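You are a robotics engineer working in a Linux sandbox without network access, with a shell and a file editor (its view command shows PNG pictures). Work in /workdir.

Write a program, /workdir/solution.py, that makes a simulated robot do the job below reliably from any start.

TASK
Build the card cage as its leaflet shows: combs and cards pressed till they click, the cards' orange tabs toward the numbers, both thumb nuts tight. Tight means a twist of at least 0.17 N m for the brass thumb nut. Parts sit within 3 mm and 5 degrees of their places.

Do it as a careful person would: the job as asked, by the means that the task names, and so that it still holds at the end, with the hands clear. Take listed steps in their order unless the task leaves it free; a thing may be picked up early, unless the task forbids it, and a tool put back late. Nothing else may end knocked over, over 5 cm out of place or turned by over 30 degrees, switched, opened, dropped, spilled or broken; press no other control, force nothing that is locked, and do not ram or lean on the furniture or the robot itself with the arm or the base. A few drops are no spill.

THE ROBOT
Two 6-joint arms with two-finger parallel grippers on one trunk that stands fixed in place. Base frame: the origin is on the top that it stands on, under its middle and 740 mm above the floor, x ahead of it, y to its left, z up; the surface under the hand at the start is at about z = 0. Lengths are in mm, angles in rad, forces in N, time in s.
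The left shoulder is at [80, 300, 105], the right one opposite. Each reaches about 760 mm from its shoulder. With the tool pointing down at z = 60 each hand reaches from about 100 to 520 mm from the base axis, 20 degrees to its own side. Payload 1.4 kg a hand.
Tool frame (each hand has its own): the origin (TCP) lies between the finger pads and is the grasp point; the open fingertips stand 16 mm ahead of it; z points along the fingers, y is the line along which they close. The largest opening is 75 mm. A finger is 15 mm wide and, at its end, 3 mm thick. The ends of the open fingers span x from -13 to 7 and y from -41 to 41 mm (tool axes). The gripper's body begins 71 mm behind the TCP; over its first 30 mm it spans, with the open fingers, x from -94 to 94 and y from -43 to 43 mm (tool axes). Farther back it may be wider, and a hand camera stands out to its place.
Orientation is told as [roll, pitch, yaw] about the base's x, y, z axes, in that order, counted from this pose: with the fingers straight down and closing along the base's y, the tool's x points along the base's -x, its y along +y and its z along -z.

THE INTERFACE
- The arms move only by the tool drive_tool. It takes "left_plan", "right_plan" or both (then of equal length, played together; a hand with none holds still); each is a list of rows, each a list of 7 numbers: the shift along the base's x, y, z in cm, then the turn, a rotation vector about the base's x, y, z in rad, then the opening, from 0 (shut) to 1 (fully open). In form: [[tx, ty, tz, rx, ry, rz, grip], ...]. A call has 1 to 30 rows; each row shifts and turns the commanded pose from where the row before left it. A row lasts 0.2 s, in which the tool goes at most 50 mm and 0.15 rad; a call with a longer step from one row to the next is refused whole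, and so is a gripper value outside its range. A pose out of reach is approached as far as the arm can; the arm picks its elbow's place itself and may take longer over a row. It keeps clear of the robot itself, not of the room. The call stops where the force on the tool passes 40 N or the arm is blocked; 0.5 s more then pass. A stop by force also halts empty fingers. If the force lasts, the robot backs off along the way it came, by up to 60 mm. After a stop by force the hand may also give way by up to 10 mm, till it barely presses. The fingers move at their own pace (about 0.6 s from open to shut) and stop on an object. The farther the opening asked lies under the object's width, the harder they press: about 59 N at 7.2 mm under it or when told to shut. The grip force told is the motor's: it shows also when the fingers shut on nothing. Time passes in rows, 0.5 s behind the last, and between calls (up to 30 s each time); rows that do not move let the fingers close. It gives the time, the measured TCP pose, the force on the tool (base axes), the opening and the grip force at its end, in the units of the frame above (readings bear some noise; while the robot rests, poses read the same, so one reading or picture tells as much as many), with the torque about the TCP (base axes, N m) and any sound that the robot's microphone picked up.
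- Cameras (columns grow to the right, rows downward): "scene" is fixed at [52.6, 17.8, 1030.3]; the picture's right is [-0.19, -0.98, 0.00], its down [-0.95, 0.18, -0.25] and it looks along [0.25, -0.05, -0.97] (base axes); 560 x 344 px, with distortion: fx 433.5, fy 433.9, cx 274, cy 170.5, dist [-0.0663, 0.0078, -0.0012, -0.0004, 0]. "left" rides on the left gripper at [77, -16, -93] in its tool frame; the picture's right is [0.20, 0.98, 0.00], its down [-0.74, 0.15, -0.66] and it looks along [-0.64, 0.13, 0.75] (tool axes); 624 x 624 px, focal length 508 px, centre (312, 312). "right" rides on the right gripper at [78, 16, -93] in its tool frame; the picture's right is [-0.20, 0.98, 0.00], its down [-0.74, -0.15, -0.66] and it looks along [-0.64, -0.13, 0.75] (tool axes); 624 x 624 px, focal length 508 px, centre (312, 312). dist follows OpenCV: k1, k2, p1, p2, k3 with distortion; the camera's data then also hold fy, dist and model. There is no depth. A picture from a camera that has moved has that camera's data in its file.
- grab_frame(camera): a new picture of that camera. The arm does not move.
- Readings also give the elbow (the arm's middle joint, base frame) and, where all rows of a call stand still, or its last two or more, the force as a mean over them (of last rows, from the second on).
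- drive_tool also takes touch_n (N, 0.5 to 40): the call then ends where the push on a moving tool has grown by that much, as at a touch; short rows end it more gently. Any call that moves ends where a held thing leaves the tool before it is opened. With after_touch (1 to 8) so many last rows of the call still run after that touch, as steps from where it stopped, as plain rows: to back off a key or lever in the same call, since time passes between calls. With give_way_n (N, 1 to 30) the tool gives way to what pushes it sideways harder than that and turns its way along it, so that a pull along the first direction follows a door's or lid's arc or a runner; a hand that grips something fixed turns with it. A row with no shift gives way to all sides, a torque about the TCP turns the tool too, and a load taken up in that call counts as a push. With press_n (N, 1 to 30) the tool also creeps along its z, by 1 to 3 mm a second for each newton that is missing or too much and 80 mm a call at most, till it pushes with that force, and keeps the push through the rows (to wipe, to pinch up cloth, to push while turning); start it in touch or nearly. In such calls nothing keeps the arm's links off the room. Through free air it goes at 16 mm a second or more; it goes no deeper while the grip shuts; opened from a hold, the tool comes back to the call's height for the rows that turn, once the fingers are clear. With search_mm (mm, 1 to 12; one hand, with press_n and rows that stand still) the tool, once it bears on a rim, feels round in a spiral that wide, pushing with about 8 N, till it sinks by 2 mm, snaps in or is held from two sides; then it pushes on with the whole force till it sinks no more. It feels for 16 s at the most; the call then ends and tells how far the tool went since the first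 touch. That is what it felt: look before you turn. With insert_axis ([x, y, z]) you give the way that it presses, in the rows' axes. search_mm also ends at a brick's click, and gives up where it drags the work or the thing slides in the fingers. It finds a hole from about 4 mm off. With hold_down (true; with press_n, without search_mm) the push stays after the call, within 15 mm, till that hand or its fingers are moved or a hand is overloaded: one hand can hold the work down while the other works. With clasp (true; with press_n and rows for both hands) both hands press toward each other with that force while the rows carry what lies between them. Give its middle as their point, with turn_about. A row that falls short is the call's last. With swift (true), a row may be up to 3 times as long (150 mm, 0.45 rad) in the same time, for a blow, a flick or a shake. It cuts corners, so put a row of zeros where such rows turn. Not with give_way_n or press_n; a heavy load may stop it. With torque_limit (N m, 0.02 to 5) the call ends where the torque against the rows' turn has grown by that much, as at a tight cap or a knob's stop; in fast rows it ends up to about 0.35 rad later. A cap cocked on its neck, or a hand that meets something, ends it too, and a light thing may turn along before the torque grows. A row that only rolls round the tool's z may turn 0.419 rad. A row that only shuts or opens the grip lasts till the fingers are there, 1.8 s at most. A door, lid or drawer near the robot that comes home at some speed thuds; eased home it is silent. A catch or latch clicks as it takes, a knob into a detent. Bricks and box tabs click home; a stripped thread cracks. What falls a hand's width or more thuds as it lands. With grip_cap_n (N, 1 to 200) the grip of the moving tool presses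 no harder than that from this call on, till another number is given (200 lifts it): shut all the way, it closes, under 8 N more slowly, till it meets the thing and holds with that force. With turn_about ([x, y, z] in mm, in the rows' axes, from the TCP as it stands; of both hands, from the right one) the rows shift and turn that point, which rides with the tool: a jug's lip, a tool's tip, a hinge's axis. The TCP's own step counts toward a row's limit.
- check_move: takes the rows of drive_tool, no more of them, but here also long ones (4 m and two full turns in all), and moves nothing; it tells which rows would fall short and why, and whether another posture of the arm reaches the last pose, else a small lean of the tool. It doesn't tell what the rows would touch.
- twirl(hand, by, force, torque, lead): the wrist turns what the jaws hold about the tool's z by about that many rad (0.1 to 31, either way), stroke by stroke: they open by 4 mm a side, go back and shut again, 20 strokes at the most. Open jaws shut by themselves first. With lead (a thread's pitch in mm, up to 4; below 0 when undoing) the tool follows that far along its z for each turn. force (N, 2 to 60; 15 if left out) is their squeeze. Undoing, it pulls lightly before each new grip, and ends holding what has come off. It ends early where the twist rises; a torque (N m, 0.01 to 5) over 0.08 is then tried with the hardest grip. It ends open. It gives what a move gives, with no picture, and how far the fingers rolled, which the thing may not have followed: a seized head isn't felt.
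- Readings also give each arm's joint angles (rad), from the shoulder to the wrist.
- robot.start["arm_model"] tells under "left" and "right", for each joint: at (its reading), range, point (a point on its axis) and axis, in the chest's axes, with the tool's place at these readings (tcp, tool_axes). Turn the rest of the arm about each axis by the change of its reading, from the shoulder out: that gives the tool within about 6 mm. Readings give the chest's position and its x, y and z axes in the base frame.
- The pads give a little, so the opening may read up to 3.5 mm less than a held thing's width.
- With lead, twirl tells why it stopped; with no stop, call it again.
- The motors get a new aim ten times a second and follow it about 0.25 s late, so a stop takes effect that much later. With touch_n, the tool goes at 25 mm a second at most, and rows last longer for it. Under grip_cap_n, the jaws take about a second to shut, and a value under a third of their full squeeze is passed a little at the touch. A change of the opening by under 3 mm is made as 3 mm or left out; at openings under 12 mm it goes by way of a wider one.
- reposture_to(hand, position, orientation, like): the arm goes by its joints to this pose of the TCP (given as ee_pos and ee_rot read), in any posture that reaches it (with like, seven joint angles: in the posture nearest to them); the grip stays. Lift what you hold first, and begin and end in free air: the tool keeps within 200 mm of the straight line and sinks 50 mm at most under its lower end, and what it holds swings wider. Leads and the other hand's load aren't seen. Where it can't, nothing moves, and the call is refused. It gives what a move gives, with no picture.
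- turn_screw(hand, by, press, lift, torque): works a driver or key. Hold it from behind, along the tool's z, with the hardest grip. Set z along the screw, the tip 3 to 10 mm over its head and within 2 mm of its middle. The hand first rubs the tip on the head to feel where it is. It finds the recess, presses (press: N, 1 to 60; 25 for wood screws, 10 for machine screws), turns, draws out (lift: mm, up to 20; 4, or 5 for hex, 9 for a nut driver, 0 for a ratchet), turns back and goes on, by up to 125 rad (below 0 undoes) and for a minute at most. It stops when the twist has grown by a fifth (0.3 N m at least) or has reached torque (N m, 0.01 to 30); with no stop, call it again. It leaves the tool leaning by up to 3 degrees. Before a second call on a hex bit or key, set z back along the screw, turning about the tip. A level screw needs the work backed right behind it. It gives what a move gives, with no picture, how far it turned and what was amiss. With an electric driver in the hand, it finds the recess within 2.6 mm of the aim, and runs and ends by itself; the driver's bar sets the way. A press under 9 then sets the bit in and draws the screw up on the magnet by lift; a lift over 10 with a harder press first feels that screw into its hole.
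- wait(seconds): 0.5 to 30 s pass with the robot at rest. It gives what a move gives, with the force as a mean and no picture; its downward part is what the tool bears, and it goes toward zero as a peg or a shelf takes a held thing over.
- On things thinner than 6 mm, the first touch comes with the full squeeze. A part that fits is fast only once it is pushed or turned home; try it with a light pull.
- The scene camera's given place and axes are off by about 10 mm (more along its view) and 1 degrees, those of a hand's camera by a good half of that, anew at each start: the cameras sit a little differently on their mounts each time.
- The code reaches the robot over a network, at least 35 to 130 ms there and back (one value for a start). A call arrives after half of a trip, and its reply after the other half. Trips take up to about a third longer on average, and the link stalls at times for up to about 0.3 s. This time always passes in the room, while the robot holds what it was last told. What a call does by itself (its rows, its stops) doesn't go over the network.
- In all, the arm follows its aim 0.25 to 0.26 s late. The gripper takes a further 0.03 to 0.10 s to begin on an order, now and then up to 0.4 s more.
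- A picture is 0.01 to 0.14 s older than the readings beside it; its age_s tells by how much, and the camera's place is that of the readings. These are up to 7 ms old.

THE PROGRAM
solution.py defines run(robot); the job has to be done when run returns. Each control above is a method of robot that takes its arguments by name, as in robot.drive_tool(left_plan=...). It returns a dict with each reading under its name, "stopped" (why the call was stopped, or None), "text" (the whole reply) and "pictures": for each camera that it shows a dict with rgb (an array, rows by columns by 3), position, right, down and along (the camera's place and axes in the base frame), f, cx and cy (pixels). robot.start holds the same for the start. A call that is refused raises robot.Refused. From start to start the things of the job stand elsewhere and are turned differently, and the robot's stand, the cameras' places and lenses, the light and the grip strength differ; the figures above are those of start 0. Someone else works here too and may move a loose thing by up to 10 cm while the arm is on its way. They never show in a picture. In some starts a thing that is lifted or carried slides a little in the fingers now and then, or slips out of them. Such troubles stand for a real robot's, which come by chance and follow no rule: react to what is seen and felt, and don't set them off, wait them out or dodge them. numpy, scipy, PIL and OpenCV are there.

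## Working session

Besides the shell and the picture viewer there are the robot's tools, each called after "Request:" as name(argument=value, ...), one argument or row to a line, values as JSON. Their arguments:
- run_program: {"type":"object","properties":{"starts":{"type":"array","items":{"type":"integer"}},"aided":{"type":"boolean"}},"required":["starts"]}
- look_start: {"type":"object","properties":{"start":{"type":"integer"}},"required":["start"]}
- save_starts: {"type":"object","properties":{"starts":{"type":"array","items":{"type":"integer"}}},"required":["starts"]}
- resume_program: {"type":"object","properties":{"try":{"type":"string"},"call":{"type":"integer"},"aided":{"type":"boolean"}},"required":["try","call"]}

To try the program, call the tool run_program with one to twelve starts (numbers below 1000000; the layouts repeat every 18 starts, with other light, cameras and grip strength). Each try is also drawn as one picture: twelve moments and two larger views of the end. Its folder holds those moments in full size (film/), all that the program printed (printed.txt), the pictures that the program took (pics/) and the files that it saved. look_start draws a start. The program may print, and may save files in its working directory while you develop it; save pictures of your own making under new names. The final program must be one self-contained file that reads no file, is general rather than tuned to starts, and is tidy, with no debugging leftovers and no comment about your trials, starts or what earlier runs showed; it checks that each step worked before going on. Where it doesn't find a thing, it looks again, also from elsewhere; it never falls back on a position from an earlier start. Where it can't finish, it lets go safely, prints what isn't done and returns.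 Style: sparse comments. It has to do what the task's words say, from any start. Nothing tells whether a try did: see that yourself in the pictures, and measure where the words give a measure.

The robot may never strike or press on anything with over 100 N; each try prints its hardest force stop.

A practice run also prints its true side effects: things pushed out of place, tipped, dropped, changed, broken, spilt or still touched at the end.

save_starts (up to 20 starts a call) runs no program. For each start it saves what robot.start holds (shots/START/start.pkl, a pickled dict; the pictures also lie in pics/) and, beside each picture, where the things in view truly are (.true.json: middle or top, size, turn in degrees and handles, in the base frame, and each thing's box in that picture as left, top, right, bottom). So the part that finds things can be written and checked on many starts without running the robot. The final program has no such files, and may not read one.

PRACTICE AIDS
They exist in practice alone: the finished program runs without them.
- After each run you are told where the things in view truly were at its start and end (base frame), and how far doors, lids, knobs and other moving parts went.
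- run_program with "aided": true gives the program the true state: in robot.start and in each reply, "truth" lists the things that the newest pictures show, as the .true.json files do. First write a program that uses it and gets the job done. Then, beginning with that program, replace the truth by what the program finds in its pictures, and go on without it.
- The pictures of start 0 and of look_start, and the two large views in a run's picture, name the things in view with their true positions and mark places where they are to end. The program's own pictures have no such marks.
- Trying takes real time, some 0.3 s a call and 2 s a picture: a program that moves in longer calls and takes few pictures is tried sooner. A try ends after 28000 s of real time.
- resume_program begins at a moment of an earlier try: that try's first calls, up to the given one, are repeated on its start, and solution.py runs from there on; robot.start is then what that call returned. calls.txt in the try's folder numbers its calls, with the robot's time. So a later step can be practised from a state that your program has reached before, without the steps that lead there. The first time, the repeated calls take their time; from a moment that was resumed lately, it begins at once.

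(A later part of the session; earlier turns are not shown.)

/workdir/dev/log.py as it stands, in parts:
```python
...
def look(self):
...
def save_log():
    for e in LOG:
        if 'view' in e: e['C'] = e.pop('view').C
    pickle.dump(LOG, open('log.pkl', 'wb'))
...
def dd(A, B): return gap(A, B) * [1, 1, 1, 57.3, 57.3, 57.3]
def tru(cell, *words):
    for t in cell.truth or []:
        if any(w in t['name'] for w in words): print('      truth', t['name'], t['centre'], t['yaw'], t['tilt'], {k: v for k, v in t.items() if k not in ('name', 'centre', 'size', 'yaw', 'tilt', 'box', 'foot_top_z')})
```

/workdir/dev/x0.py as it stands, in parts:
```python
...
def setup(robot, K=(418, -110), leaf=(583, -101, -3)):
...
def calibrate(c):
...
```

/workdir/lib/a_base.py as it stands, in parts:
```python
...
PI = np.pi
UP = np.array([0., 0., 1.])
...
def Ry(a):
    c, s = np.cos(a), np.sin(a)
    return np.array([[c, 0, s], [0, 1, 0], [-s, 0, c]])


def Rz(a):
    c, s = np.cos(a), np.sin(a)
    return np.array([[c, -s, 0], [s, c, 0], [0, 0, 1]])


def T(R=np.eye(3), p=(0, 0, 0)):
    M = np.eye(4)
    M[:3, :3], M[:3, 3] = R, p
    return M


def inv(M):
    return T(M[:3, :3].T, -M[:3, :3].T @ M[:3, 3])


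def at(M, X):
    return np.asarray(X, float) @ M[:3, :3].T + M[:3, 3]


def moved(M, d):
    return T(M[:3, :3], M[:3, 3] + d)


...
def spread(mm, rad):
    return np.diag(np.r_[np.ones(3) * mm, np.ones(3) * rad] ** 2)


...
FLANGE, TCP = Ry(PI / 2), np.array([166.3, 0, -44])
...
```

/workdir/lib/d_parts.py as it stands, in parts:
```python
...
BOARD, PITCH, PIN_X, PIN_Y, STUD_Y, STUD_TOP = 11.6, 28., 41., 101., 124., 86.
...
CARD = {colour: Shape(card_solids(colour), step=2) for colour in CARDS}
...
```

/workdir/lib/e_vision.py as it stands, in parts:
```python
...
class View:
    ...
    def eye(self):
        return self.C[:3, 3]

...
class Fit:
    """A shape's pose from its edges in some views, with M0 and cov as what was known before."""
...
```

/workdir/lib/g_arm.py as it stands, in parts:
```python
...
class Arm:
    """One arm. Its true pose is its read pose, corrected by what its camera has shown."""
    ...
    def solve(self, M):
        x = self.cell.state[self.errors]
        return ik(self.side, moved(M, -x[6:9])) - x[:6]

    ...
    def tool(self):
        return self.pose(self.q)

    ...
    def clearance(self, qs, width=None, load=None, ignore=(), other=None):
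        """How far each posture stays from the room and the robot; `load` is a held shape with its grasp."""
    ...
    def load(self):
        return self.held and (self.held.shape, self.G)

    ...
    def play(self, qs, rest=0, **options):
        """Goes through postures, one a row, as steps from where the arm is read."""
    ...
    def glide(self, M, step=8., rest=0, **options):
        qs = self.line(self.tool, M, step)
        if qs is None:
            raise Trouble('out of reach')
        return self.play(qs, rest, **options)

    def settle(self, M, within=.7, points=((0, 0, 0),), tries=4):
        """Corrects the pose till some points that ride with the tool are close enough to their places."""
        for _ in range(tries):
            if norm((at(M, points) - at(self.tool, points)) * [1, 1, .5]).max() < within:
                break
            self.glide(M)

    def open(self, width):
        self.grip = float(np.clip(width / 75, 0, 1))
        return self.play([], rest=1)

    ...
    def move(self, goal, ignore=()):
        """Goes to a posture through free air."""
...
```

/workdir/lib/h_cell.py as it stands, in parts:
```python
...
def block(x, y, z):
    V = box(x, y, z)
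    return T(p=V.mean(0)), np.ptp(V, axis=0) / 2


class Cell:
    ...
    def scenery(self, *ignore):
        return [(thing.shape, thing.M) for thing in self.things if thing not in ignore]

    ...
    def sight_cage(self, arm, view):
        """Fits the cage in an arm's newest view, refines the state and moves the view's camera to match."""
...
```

View /workdir/tmp/a.png

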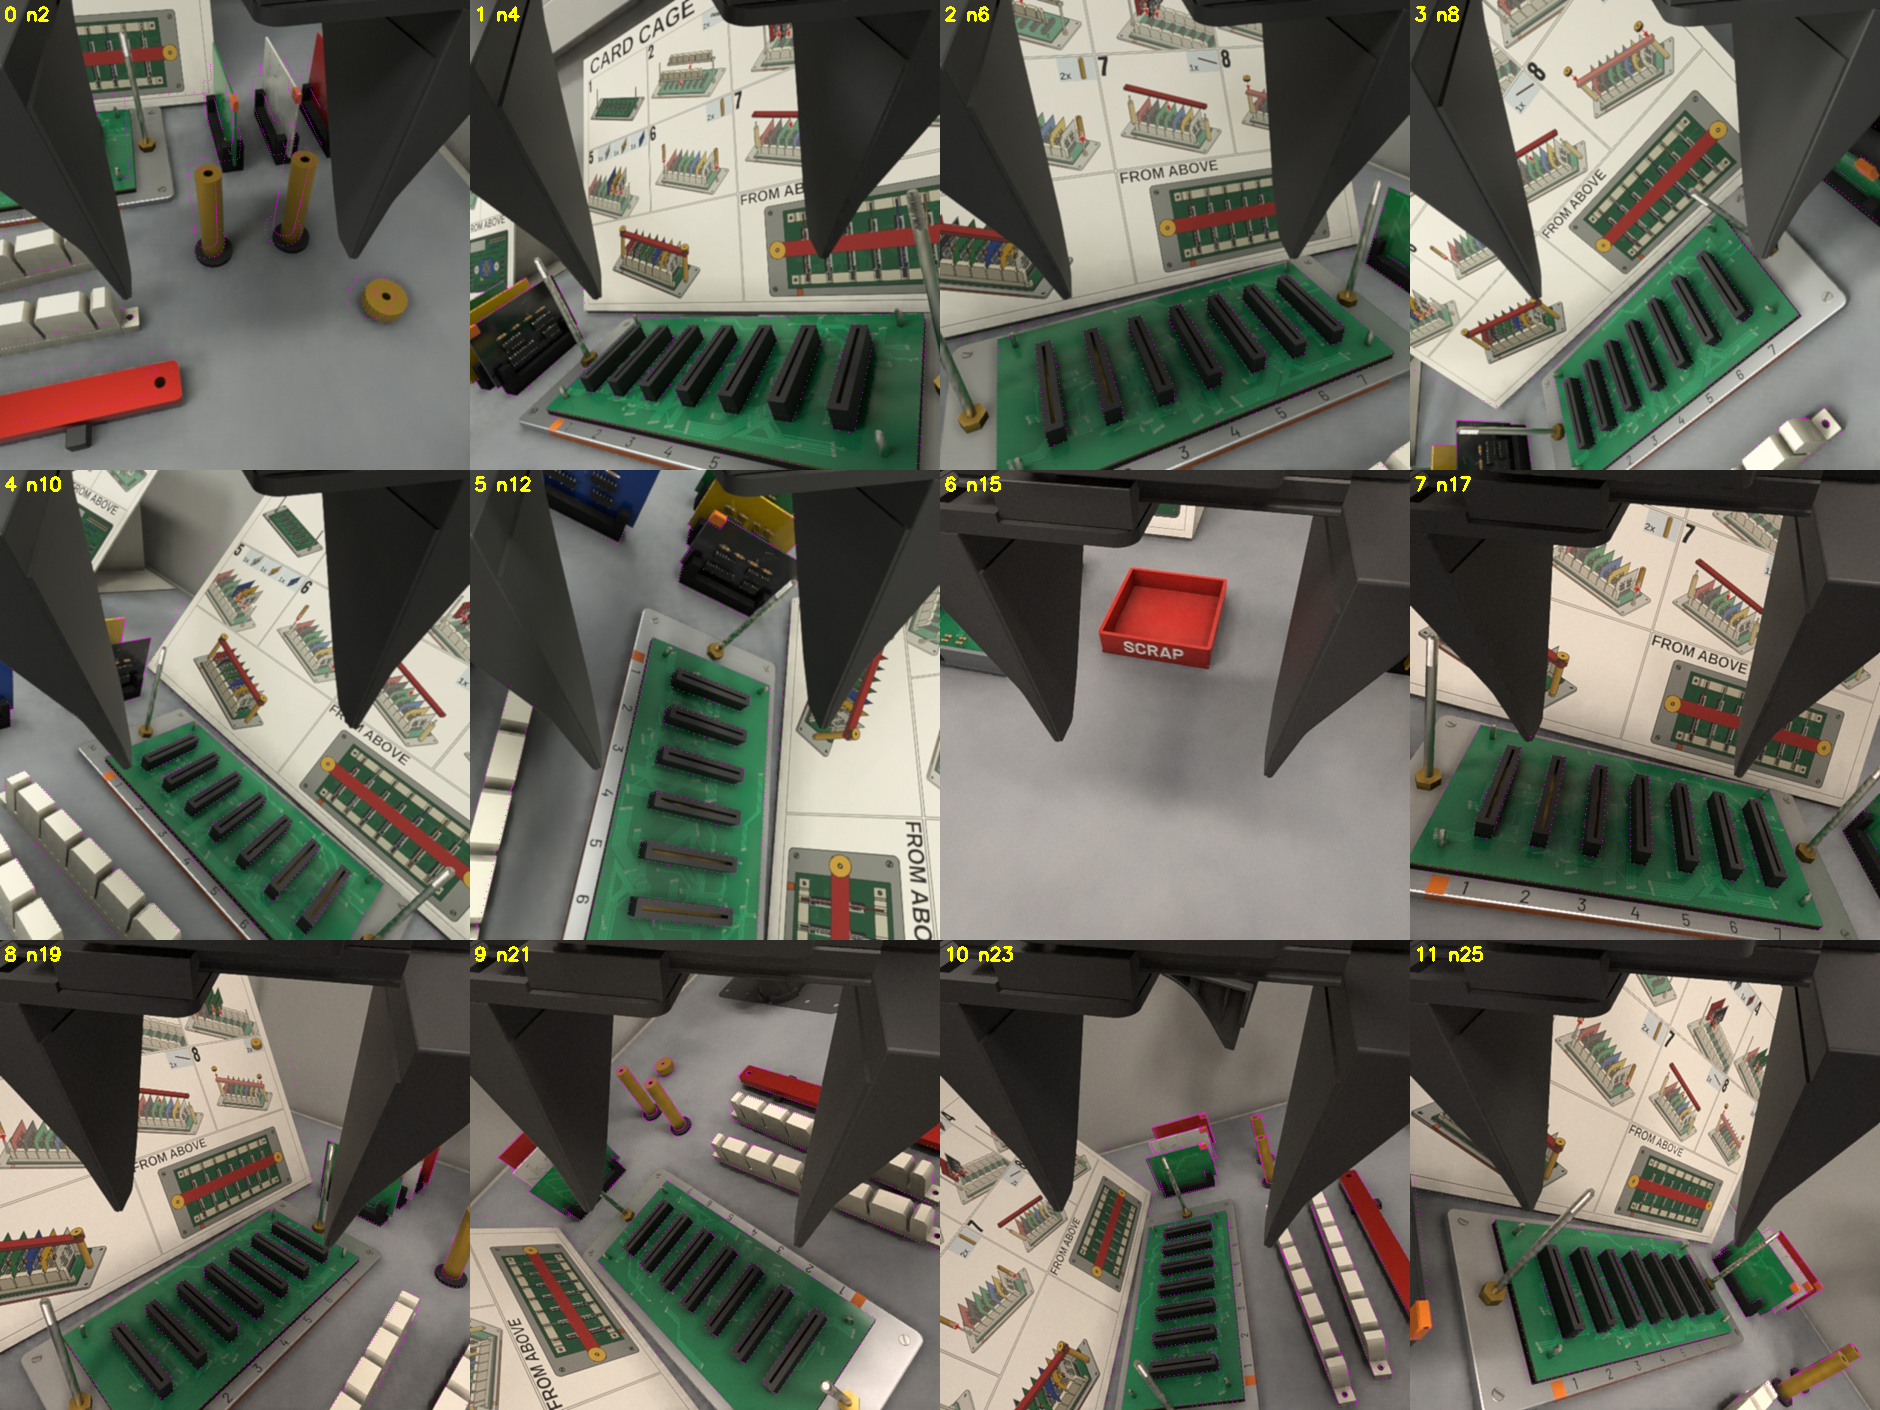

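```bash
cd /workdir; cat > lib/i_grasp.py <<'E'
# ---------------------------------------------------------------- grasps

X, Y = np.eye(3)[:2]


class Grasp:
    """The tool's pose in a part's frame: `point` lies `depth` ahead of the TCP, with the tool pitched about it."""

    def __init__(self, point, closing, approach, pitch, depth, width, cost=0.):
        R = np.array([np.cross(closing, approach), closing, approach]).T @ Ry(pitch)
        self.G = T(R, point - depth * R[:, 2] - 6.5 * abs(np.sin(pitch)) * approach * (depth > 15))
        self.width, self.cost = width, cost + 2 * (pitch + .2) ** 2


class Kind:
    """What parts of one kind share: their like turns, grasps, the heights that free them from their stand
    and from their seat, and the points that have to meet the cage."""

    def __init__(self, turns, grasps, lift, entry, points):
        self.turns = [T(Rz(2 * PI * k / turns)) for k in range(turns)]
        self.grasps, self.lift, self.entry, self.points = grasps, lift, entry, np.array(points, float)


PITCHES = (-.2, -.35, -.05, -.5, .12, -.65, .3, -.8)
KINDS = {
    'comb': Kind(2, [Grasp(np.array([0, y, 15.]), X, -UP, a, 16, 12, abs(y) / 30) for a in PITCHES for y in (0, 14, -14, 42, -42)],
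                 25, 11, [[0, PIN_Y, 0], [0, -PIN_Y, 0]]),
    'card': Kind(1, [Grasp(np.array([x, 0, 45.]), s * Y, -UP, a, 16, 1.6, abs(x + 2) / 20)
                     for a in PITCHES for x in (-2, -14, 12) for s in (1, -1)], 28, 33, [[-40, 0, 7], [40, 0, 7]]),
    'pillar': Kind(24, [Grasp(np.array([0, 0, z]), Y, -UP, a, 8, 15, cost) for a in (-.5, -.7, -.9, -1.1)
                        for z, cost in ((42, 0), (52, .1), (30, .2))], 45, STUD_TOP, [[0, 0, 0]]),
    'bar': Kind(2, [Grasp(np.array([0, y, 1.2]), X, -UP, a, 16, 20, abs(y) / 30) for a in PITCHES for y in (0, 20, -20, 45, -45)],
                25, 18, [[0, STUD_Y, 0], [0, -STUD_Y, 0]]),
    'nut': Kind(24, [Grasp(np.array([0, 0, 2.5]), Y, -UP, a, 16, 24.8) for a in PITCHES], 25, 10, [[0, 0, 0]]),
}


def about(tool, M, mm, rad):
    """The spread of a part's pose M, given along and about a tool's axes."""
    R = tool[:3, :3]
    A = np.block([[R, np.cross(R.T, M[:3, 3] - tool[:3, 3]).T], [np.zeros((3, 3)), R]])
    return A @ spread(np.array(mm), np.array(rad)) @ A.T


def back(tool, by):
    return moved(tool, -by * tool[:3, 2])


E
cat > dev/x2.py <<'E'
def ckpt(c, name):
    r = c.robot; c.robot = None
    for t in c.things: t.shape = None
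    pickle.dump(c, open('ck_%s.pkl' % name, 'wb')); c.robot = r; reshape(c)
    print('CHECKPOINT', name, 'call', c.n, 'time', c.t)
def reshape(c):
    for t in c.things: t.shape = CARD.get(t.name) or globals()[t.name.upper()]
def resume(robot, path):
    import sys
    class U(pickle.Unpickler):
        def find_class(s, m, n): return globals()[n] if n in ('Cell', 'Arm', 'Thing') else super().find_class(m, n)
    c = U(open('/workdir/runs/' + path, 'rb')).load(); c.robot = robot; reshape(c)
    return c
def reach(arm, poses):
    qs = [arm.solve(M) for M in poses]; lw = min(map(leeway, qs))
    return (qs, .03 / (lw + .02) + .15 * qs[0][5] ** 2 + .3 * qs[0][4] ** 2) if lw > .03 else (None, np.inf)
def plan(c, part, seat, arms=None, grasps=None):
    kind = KINDS[part.kind]; opts = []
    for arm in arms or c.arms:
        for g in grasps or kind.grasps:
            picks, places = [], []
            for S in kind.turns:
                M = part.M @ S @ g.G; qs, cost = reach(arm, [M, back(M, 45), moved(M, kind.lift * UP)])
                if qs: picks.append((cost, S, qs))
                M = c.cage.M @ seat @ S @ g.G; qs, cost = reach(arm, [M, moved(M, (kind.entry + 12) * UP), back(M, 35)])
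                if qs: places.append((cost, S, qs))
            opts += [(g.cost + a[0] * .5 + b[0], arm, g, a, b) for a in picks for b in places]
    for cost, arm, g, a, b in sorted(opts, key=lambda o: o[0]):
        cl = arm.clearance(b[2], g.width + 12).min()
        if cl < 2.5: continue
        for extra in (24, 14, 8):
            cp = arm.clearance(a[2][:2], g.width + extra).min()
            if cp > 1.0:
                print('plan', part.name, arm.side, 'cost %.2f' % cost, g.G[:3, 3], g.G[:3, 2], 'clear', cl, cp, extra, a[2][0], b[2][0])
                return arm, g, a[1], b[1], g.width + extra
def see(c, arm, part, cov=None):
    v = arm.look(); k = c.sight_cage(arm, v)
    f = Fit(part.shape, part.M, spread([4, 4, 1.5], [.01, .01, .04]) if cov is None else cov, [v], c.scenery(part))
    print('  see', v.index, 'cage', k and (int(k.found), k.count), part.name, f.found, f.count, dd(f.M, part.M), 'sd', np.sqrt(f.cov.diagonal()) * [1, 1, 1, 57, 57, 57])
    return v, f
def st(arm, tag): 
    o = arm.last; print('  ', tag, 't', o['time'], 'w', arm.width, 'F', o[arm.side + '_contact_force'], 'T', o[arm.side + '_wrist_torque'], 'gf', o[arm.side + '_gripper_force'])
_read = Arm.read
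def read(self, reply): _read(self, reply); self.last = {k: v for k, v in reply.items() if k not in ('pictures', 'arm_model', 'truth')}
Arm.read = read
def pick(c, arm, part, g, S, width):
    kind = KINDS[part.kind]
    arm.grip = width / 75; arm.move(arm.solve(back(part.M @ S @ g.G, 45)))
    part.M = see(c, arm, part)[1].M; M = part.M @ S @ g.G
    arm.glide(back(M, 22)); arm.settle(back(M, 22))
    f = see(c, arm, part, spread([2, 2, 1], [.005, .005, .02]))[1]; part.M = f.M; M = part.M @ S @ g.G
    arm.glide(back(M, 2), 6); arm.settle(M); print('  at grasp', dd(arm.tool, M)); st(arm, 'before')
    arm.open(0); st(arm, 'shut'); print('  at grasp', dd(arm.tool, M))
    part.M = part.M @ S; arm.G = inv(part.M) @ arm.tool; arm.held = part
    arm.glide(moved(arm.tool, kind.lift * UP), 5); st(arm, 'lifted')
    inhand(c, arm)
def inhand(c, arm, wide=1):
    part = arm.held
    v, f = see(c, arm, part, about(arm.tool, part.M, np.array([1.5, 1, 1.5]) * wide, np.array([.015, .03, .015]) * wide))
    arm.G = inv(f.M) @ arm.tool; part.M = f.M; print('    part in tool', inv(arm.G)[:3, 3], 'tool in part', arm.G[:3, 3], arm.G[:3, 1], arm.G[:3, 2]); return f
def err(c, arm, goal):
    P = KINDS[arm.held.kind].points
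    return (at(inv(c.cage.M @ goal) @ arm.held.M, P) - P).ravel()
def hover(c, arm, goal, h):
    kind = KINDS[arm.held.kind]
    aim = lambda: c.cage.M @ T(p=[0, 0, h]) @ goal @ arm.G
    arm.glide(aim(), 5); arm.settle(aim(), .5, at(inv(arm.G), kind.points), 6); print('  hover', h, err(c, arm, goal))
def down(arm, axis): return (-UP).tolist()
def press(c, arm, goal, n, rows=8, **kw):
    r = arm.play([], rest=rows, press_n=n, insert_axis=[0, 0, -1.], **kw); st(arm, 'press %s %s' % (n, kw)); print('    err', err(c, arm, goal)); return r
E
cat > dev/x1.py <<'E'
def run(robot):
    try:
        c = setup(robot); calibrate(c); ckpt(c, 'cal')
        part = [t for t in c.things if t.kind == 'comb'][0]; seat = T(p=[PIN_X, 0, 0])
        arm, g, S1, S2, w = plan(c, part, seat)
        pick(c, arm, part, g, S1, w); goal = seat @ S2
        arm.move(arm.solve(c.cage.M @ T(p=[0, 0, 40]) @ goal @ arm.G)); inhand(c, arm)
        hover(c, arm, goal, 16); inhand(c, arm, .5); hover(c, arm, goal, 13); inhand(c, arm, .5); tru(c, 'comb'); ckpt(c, 'hover')
        arm.glide(c.cage.M @ T(p=[0, 0, -3]) @ goal @ arm.G, 2, touch_n=4); st(arm, 'touch'); print(err(c, arm, goal)); inhand(c, arm, .5); tru(c, 'comb')
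        for n in (8, 16, 24, 30):
            press(c, arm, goal, n); tru(c, 'comb')
        inhand(c, arm); tru(c, 'comb')
        arm.held = None; arm.open(30); arm.glide(back(arm.tool, 40)); see(c, arm, part); tru(c, 'comb'); ckpt(c, 'end')
    finally: save_log()
E
./mk dev/log.py dev/x0.py dev/x2.py dev/x1.py
```

```text
(no output)
```

Request:
run_program(
  starts=[0],
  aided=true,
)

```text
start 0: the program crashed; ended at 45 s after 26 calls; force stops 0; side effects: none; picture: runs/008_start0/film.png
truly, at the start (base frame, mm): spacer pillar middle [303.0, -270.0, 38.0], turned -90.0 degrees; spacer pillar middle [303.0, -325.0, 38.0], turned -90.0 degrees; locking bar middle [217.0, -104.0, 13.0], turned -90.0 degrees; guide comb middle [302.0, -95.0, 18.0], turned -85.0 degrees; guide comb middle [262.0, -112.0, 18.0], turned -90.0 degrees; power card middle [418.0, -391.0, 37.0], turned -90.0 degrees; processor card middle [418.0, 79.0, 37.0], turned -90.0 degrees; memory card middle [418.0, 169.0, 37.0], turned -90.0 degrees; memory card middle [418.0, -301.0, 37.0], turned -90.0 degrees; video card middle [288.0, 89.0, 37.0], turned -90.0 degrees; sound card middle [418.0, 124.0, 37.0], turned -90.0 degrees; port card middle [418.0, -346.0, 37.0], turned -90.0 degrees; brass thumb nut middle [240.0, -363.0, 7.0], turned 34.0 degrees; brass thumb nut middle [137.0, -63.0, 7.0], turned 86.0 degrees; scrap tray middle [398.0, 315.0, 11.0], turned -90.0 degrees; cooling fan middle [374.0, 530.0, 62.0], turned -90.0 degrees
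truly, at the end (base frame, mm): spacer pillar middle [303.0, -270.0, 38.0], turned -90.0 degrees; spacer pillar middle [303.0, -325.0, 38.0], turned -90.0 degrees; locking bar middle [217.0, -104.0, 13.0], turned -90.0 degrees; guide comb middle [302.0, -95.0, 18.0], turned -85.0 degrees; guide comb middle [262.0, -112.0, 18.0], turned -90.0 degrees; power card middle [418.0, -391.0, 37.0], turned -90.0 degrees; processor card middle [418.0, 79.0, 37.0], turned -90.0 degrees; memory card middle [418.0, 169.0, 37.0], turned -90.0 degrees; memory card middle [418.0, -301.0, 37.0], turned -90.0 degrees; video card middle [288.0, 89.0, 37.0], turned -90.0 degrees; sound card middle [418.0, 124.0, 37.0], turned -90.0 degrees; port card middle [418.0, -346.0, 37.0], turned -90.0 degrees; brass thumb nut middle [240.0, -363.0, 7.0], turned 34.0 degrees; brass thumb nut middle [137.0, -63.0, 7.0], turned 86.0 degrees; scrap tray middle [398.0, 315.0, 11.0], turned -90.0 degrees; cooling fan middle [374.0, 530.0, 62.0], turned -90.0 degrees
right [120.06 121.13 118.81] True [ 0.61 -0.52  1.67 -0.88  0.23 -0.24]
0 [ 0.16 -0.02  0.37  0.8   0.49 -0.37] (np.int64(355), 454, array([ 0.27, -0.06,  0.2 ,  0.01,  0.04,  0.01])) 0.2 0.1 0.2
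1 [ 0.64  0.37 -0.22  1.31 -0.27  0.8 ] (np.int64(426), 452, array([-0.44,  0.07,  0.57,  0.1 ,  0.09,  0.04])) 0.3 0.1 0.2
2 [-0.15  0.23  0.02  1.38  0.78  0.02] (np.int64(401), 475, array([-0.77, -0.05, -0.21,  0.1 ,  0.08, -0.07])) 0.3 0.1 0.0
3 [ 0.75  0.02  0.03  1.29 -0.3  -0.28] (np.int64(422), 444, array([ 0.31, -0.26,  0.34,  0.12,  0.14,  0.07])) 0.3 0.1 0.0
4 [ 0.91  0.27  0.09  1.11 -0.58 -0.98] (np.int64(359), 389, array([0.05, 0.37, 0.69, 0.09, 0.14, 0.09])) 0.2 0.1 0.0
[-0.19  0.37 -0.83 -2.44 -0.76  0.64] [-14.58   1.85   0.04  -0.45   1.02   0.04] [-0.06 -0.09 -0.18]
left [124.11 119.65 116.25] True [ 1.63 -5.63 -7.41 -0.22  0.33  0.48]
0 [-0.81  0.61 -0.51  1.07 -0.03 -0.61] (np.int64(435), 473, array([-0.  , -0.  ,  0.06,  0.05,  0.06, -0.02])) 0.2 0.1 0.2
1 [-0.88  0.64 -0.83  1.45  0.03  0.13] (np.int64(450), 461, array([-0.01,  0.38,  0.2 ,  0.04,  0.01, -0.06])) 0.2 0.1 0.0
2 [-0.92  0.48 -0.53  1.25  0.15  1.7 ] (np.int64(383), 420, array([ 0.04,  0.36,  0.22,  0.03,  0.03, -0.11])) 0.2 0.1 0.0
3 [-0.84  0.26 -0.51  1.43  0.07  0.94] (np.int64(398), 421, array([ 0.13,  1.25,  0.12,  0.05, -0.01,  0.14])) 0.2 0.1 0.0
4 [-0.42  0.48 -0.24  1.06 -0.74  0.16] (np.int64(375), 407, array([ 0.12, -0.26, -0.11, -0.13,  0.08,  0.21])) 0.2 0.1 0.0
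[ 0.42  0.19  0.35 -1.46 -0.35 -1.03] [-7.53  0.19  1.27 -0.41  0.3  -0.11] [-0.09 -0.12 -0.05]
Traceback (most recent call last):
  File "solution.py", line 983, in run
    c = setup(robot); calibrate(c); ckpt(c, 'cal')
                                    ~~~~^^^^^^^^^^
  File "solution.py", line 914, in ckpt
    pickle.dump(c, open('ck_%s.pkl' % name, 'wb')); c.robot = r; reshape(c)
    ~~~~~~~~~~~^^^^^^^^^^^^^^^^^^^^^^^^^^^^^^^^^^^
_pickle.PicklingError: Can't pickle <class '<run_path>.Cell'>: import of module '<run_path>' failed
```

```bash
cd /workdir && ls -la . lib dev runs && cat mk && wc -l lib/*.py dev/*.py
```

```text
.:
total 96
drwxr-xr-x 10 agent agent  4096 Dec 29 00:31 .
drwxr-xr-x 22 root  root   4096 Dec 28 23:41 ..
drwxr-xr-x  2 agent agent  4096 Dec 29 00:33 __pycache__
drwxr-xr-x  2 agent agent  4096 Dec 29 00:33 dev
drwxr-xr-x  2 agent agent  4096 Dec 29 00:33 lib
-rwxr-xr-x  1 agent agent    92 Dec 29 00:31 mk
drwxr-xr-x  2 agent agent  4096 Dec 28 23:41 pics
drwxr-xr-x 10 agent agent  4096 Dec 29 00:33 runs
drwxr-xr-x 20 agent agent  4096 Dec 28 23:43 shots
-rw-r--r--  1 agent agent 47573 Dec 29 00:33 solution.py
drwxr-xr-x  3 agent agent  4096 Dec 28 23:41 start0
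drwxr-xr-x  2 agent agent  4096 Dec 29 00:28 tmp

dev:
total 140
drwxr-xr-x  2 agent agent 4096 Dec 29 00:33 .
drwxr-xr-x 10 agent agent 4096 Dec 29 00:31 ..
-rw-r--r--  1 agent agent 2049 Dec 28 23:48 arm0.py
-rw-r--r--  1 agent agent 2323 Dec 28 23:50 ba0.py
-rw-r--r--  1 agent agent  717 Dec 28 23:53 col0.py
-rw-r--r--  1 agent agent 3408 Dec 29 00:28 dv.py
-rw-r--r--  1 agent agent 1446 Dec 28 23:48 e1.py
-rw-r--r--  1 agent agent 1935 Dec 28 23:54 e2.py
-rw-r--r--  1 agent agent 1739 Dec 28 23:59 e3.py
-rw-r--r--  1 agent agent 1004 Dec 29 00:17 e4.py
-rw-r--r--  1 agent agent 2019 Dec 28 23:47 kin.py
-rw-r--r--  1 agent agent  823 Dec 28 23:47 kin0.py
-rw-r--r--  1 agent agent 2064 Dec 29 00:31 log.py
-rw-r--r--  1 agent agent  306 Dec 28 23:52 mod0.py
-rw-r--r--  1 agent agent 1236 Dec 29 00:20 plot.py
-rw-r--r--  1 agent agent 2530 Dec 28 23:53 refine.py
-rw-r--r--  1 agent agent 1311 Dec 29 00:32 sh.py
-rw-r--r--  1 agent agent  975 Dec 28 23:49 show.py
-rw-r--r--  1 agent agent 1033 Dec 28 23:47 t1.py
-rw-r--r--  1 agent agent 1598 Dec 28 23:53 t2.py
-rw-r--r--  1 agent agent 1040 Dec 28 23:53 t3.py
-rw-r--r--  1 agent agent 1274 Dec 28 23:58 t4.py
-rw-r--r--  1 agent agent 2710 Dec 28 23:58 t5.py
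-rw-r--r--  1 agent agent 4017 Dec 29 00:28 t6.py
-rw-r--r--  1 agent agent 2094 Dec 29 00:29 t7.py
-rw-r--r--  1 agent agent 1260 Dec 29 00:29 t8.py
-rw-r--r--  1 agent agent 2035 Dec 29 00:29 t9.py
-rw-r--r--  1 agent agent 9237 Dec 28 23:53 vis.py
-rw-r--r--  1 agent agent 2297 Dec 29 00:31 x0.py
-rw-r--r--  1 agent agent  911 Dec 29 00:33 x1.py
-rw-r--r--  1 agent agent 4277 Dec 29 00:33 x2.py
-rw-r--r--  1 agent agent  645 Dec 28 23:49 zoom.py

lib:
total 60
drwxr-xr-x  2 agent agent  4096 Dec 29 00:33 .
drwxr-xr-x 10 agent agent  4096 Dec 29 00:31 ..
-rw-r--r--  1 agent agent  3557 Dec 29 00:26 a_base.py
-rw-r--r--  1 agent agent  1623 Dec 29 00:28 b_colours.py
-rw-r--r--  1 agent agent  3110 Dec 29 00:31 c_shape.py
-rw-r--r--  1 agent agent  5361 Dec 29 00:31 d_parts.py
-rw-r--r--  1 agent agent  7352 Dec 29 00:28 e_vision.py
-rw-r--r--  1 agent agent 10172 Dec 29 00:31 g_arm.py
-rw-r--r--  1 agent agent  4547 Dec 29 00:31 h_cell.py
-rw-r--r--  1 agent agent  2302 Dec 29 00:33 i_grasp.py

runs:
total 40
drwxr-xr-x 10 agent agent 4096 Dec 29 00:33 .
drwxr-xr-x 10 agent agent 4096 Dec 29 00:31 ..
drwxr-xr-x  4 agent agent 4096 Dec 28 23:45 002_start0
drwxr-xr-x  4 agent agent 4096 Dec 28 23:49 003_start0
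drwxr-xr-x  4 agent agent 4096 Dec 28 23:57 004_start5
drwxr-xr-x  4 agent agent 4096 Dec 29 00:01 005_start5
drwxr-xr-x  4 agent agent 4096 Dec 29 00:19 006_start0
drwxr-xr-x  4 agent agent 4096 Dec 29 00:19 006_start1
drwxr-xr-x  4 agent agent 4096 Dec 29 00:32 007_start0
drwxr-xr-x  4 agent agent 4096 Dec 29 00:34 008_start0
#!/bin/bash
cd /workdir; cat lib/*.py "$@" > solution.py; python3 -m py_compile solution.py
  131 lib/a_base.py
   38 lib/b_colours.py
   59 lib/c_shape.py
  105 lib/d_parts.py
  154 lib/e_vision.py
  215 lib/g_arm.py
   86 lib/h_cell.py
   48 lib/i_grasp.py
   38 dev/arm0.py
   30 dev/ba0.py
   13 dev/col0.py
   58 dev/dv.py
   10 dev/e1.py
   36 dev/e2.py
   26 dev/e3.py
   21 dev/e4.py
   44 dev/kin.py
   17 dev/kin0.py
   41 dev/log.py
    5 dev/mod0.py
   20 dev/plot.py
   44 dev/refine.py
   21 dev/sh.py
   15 dev/show.py
   23 dev/t1.py
   28 dev/t2.py
   17 dev/t3.py
   22 dev/t4.py
   41 dev/t5.py
   65 dev/t6.py
   33 dev/t7.py
   20 dev/t8.py
   35 dev/t9.py
  166 dev/vis.py
   33 dev/x0.py
   14 dev/x1.py
   70 dev/x2.py
   11 dev/zoom.py
 1853 total
```

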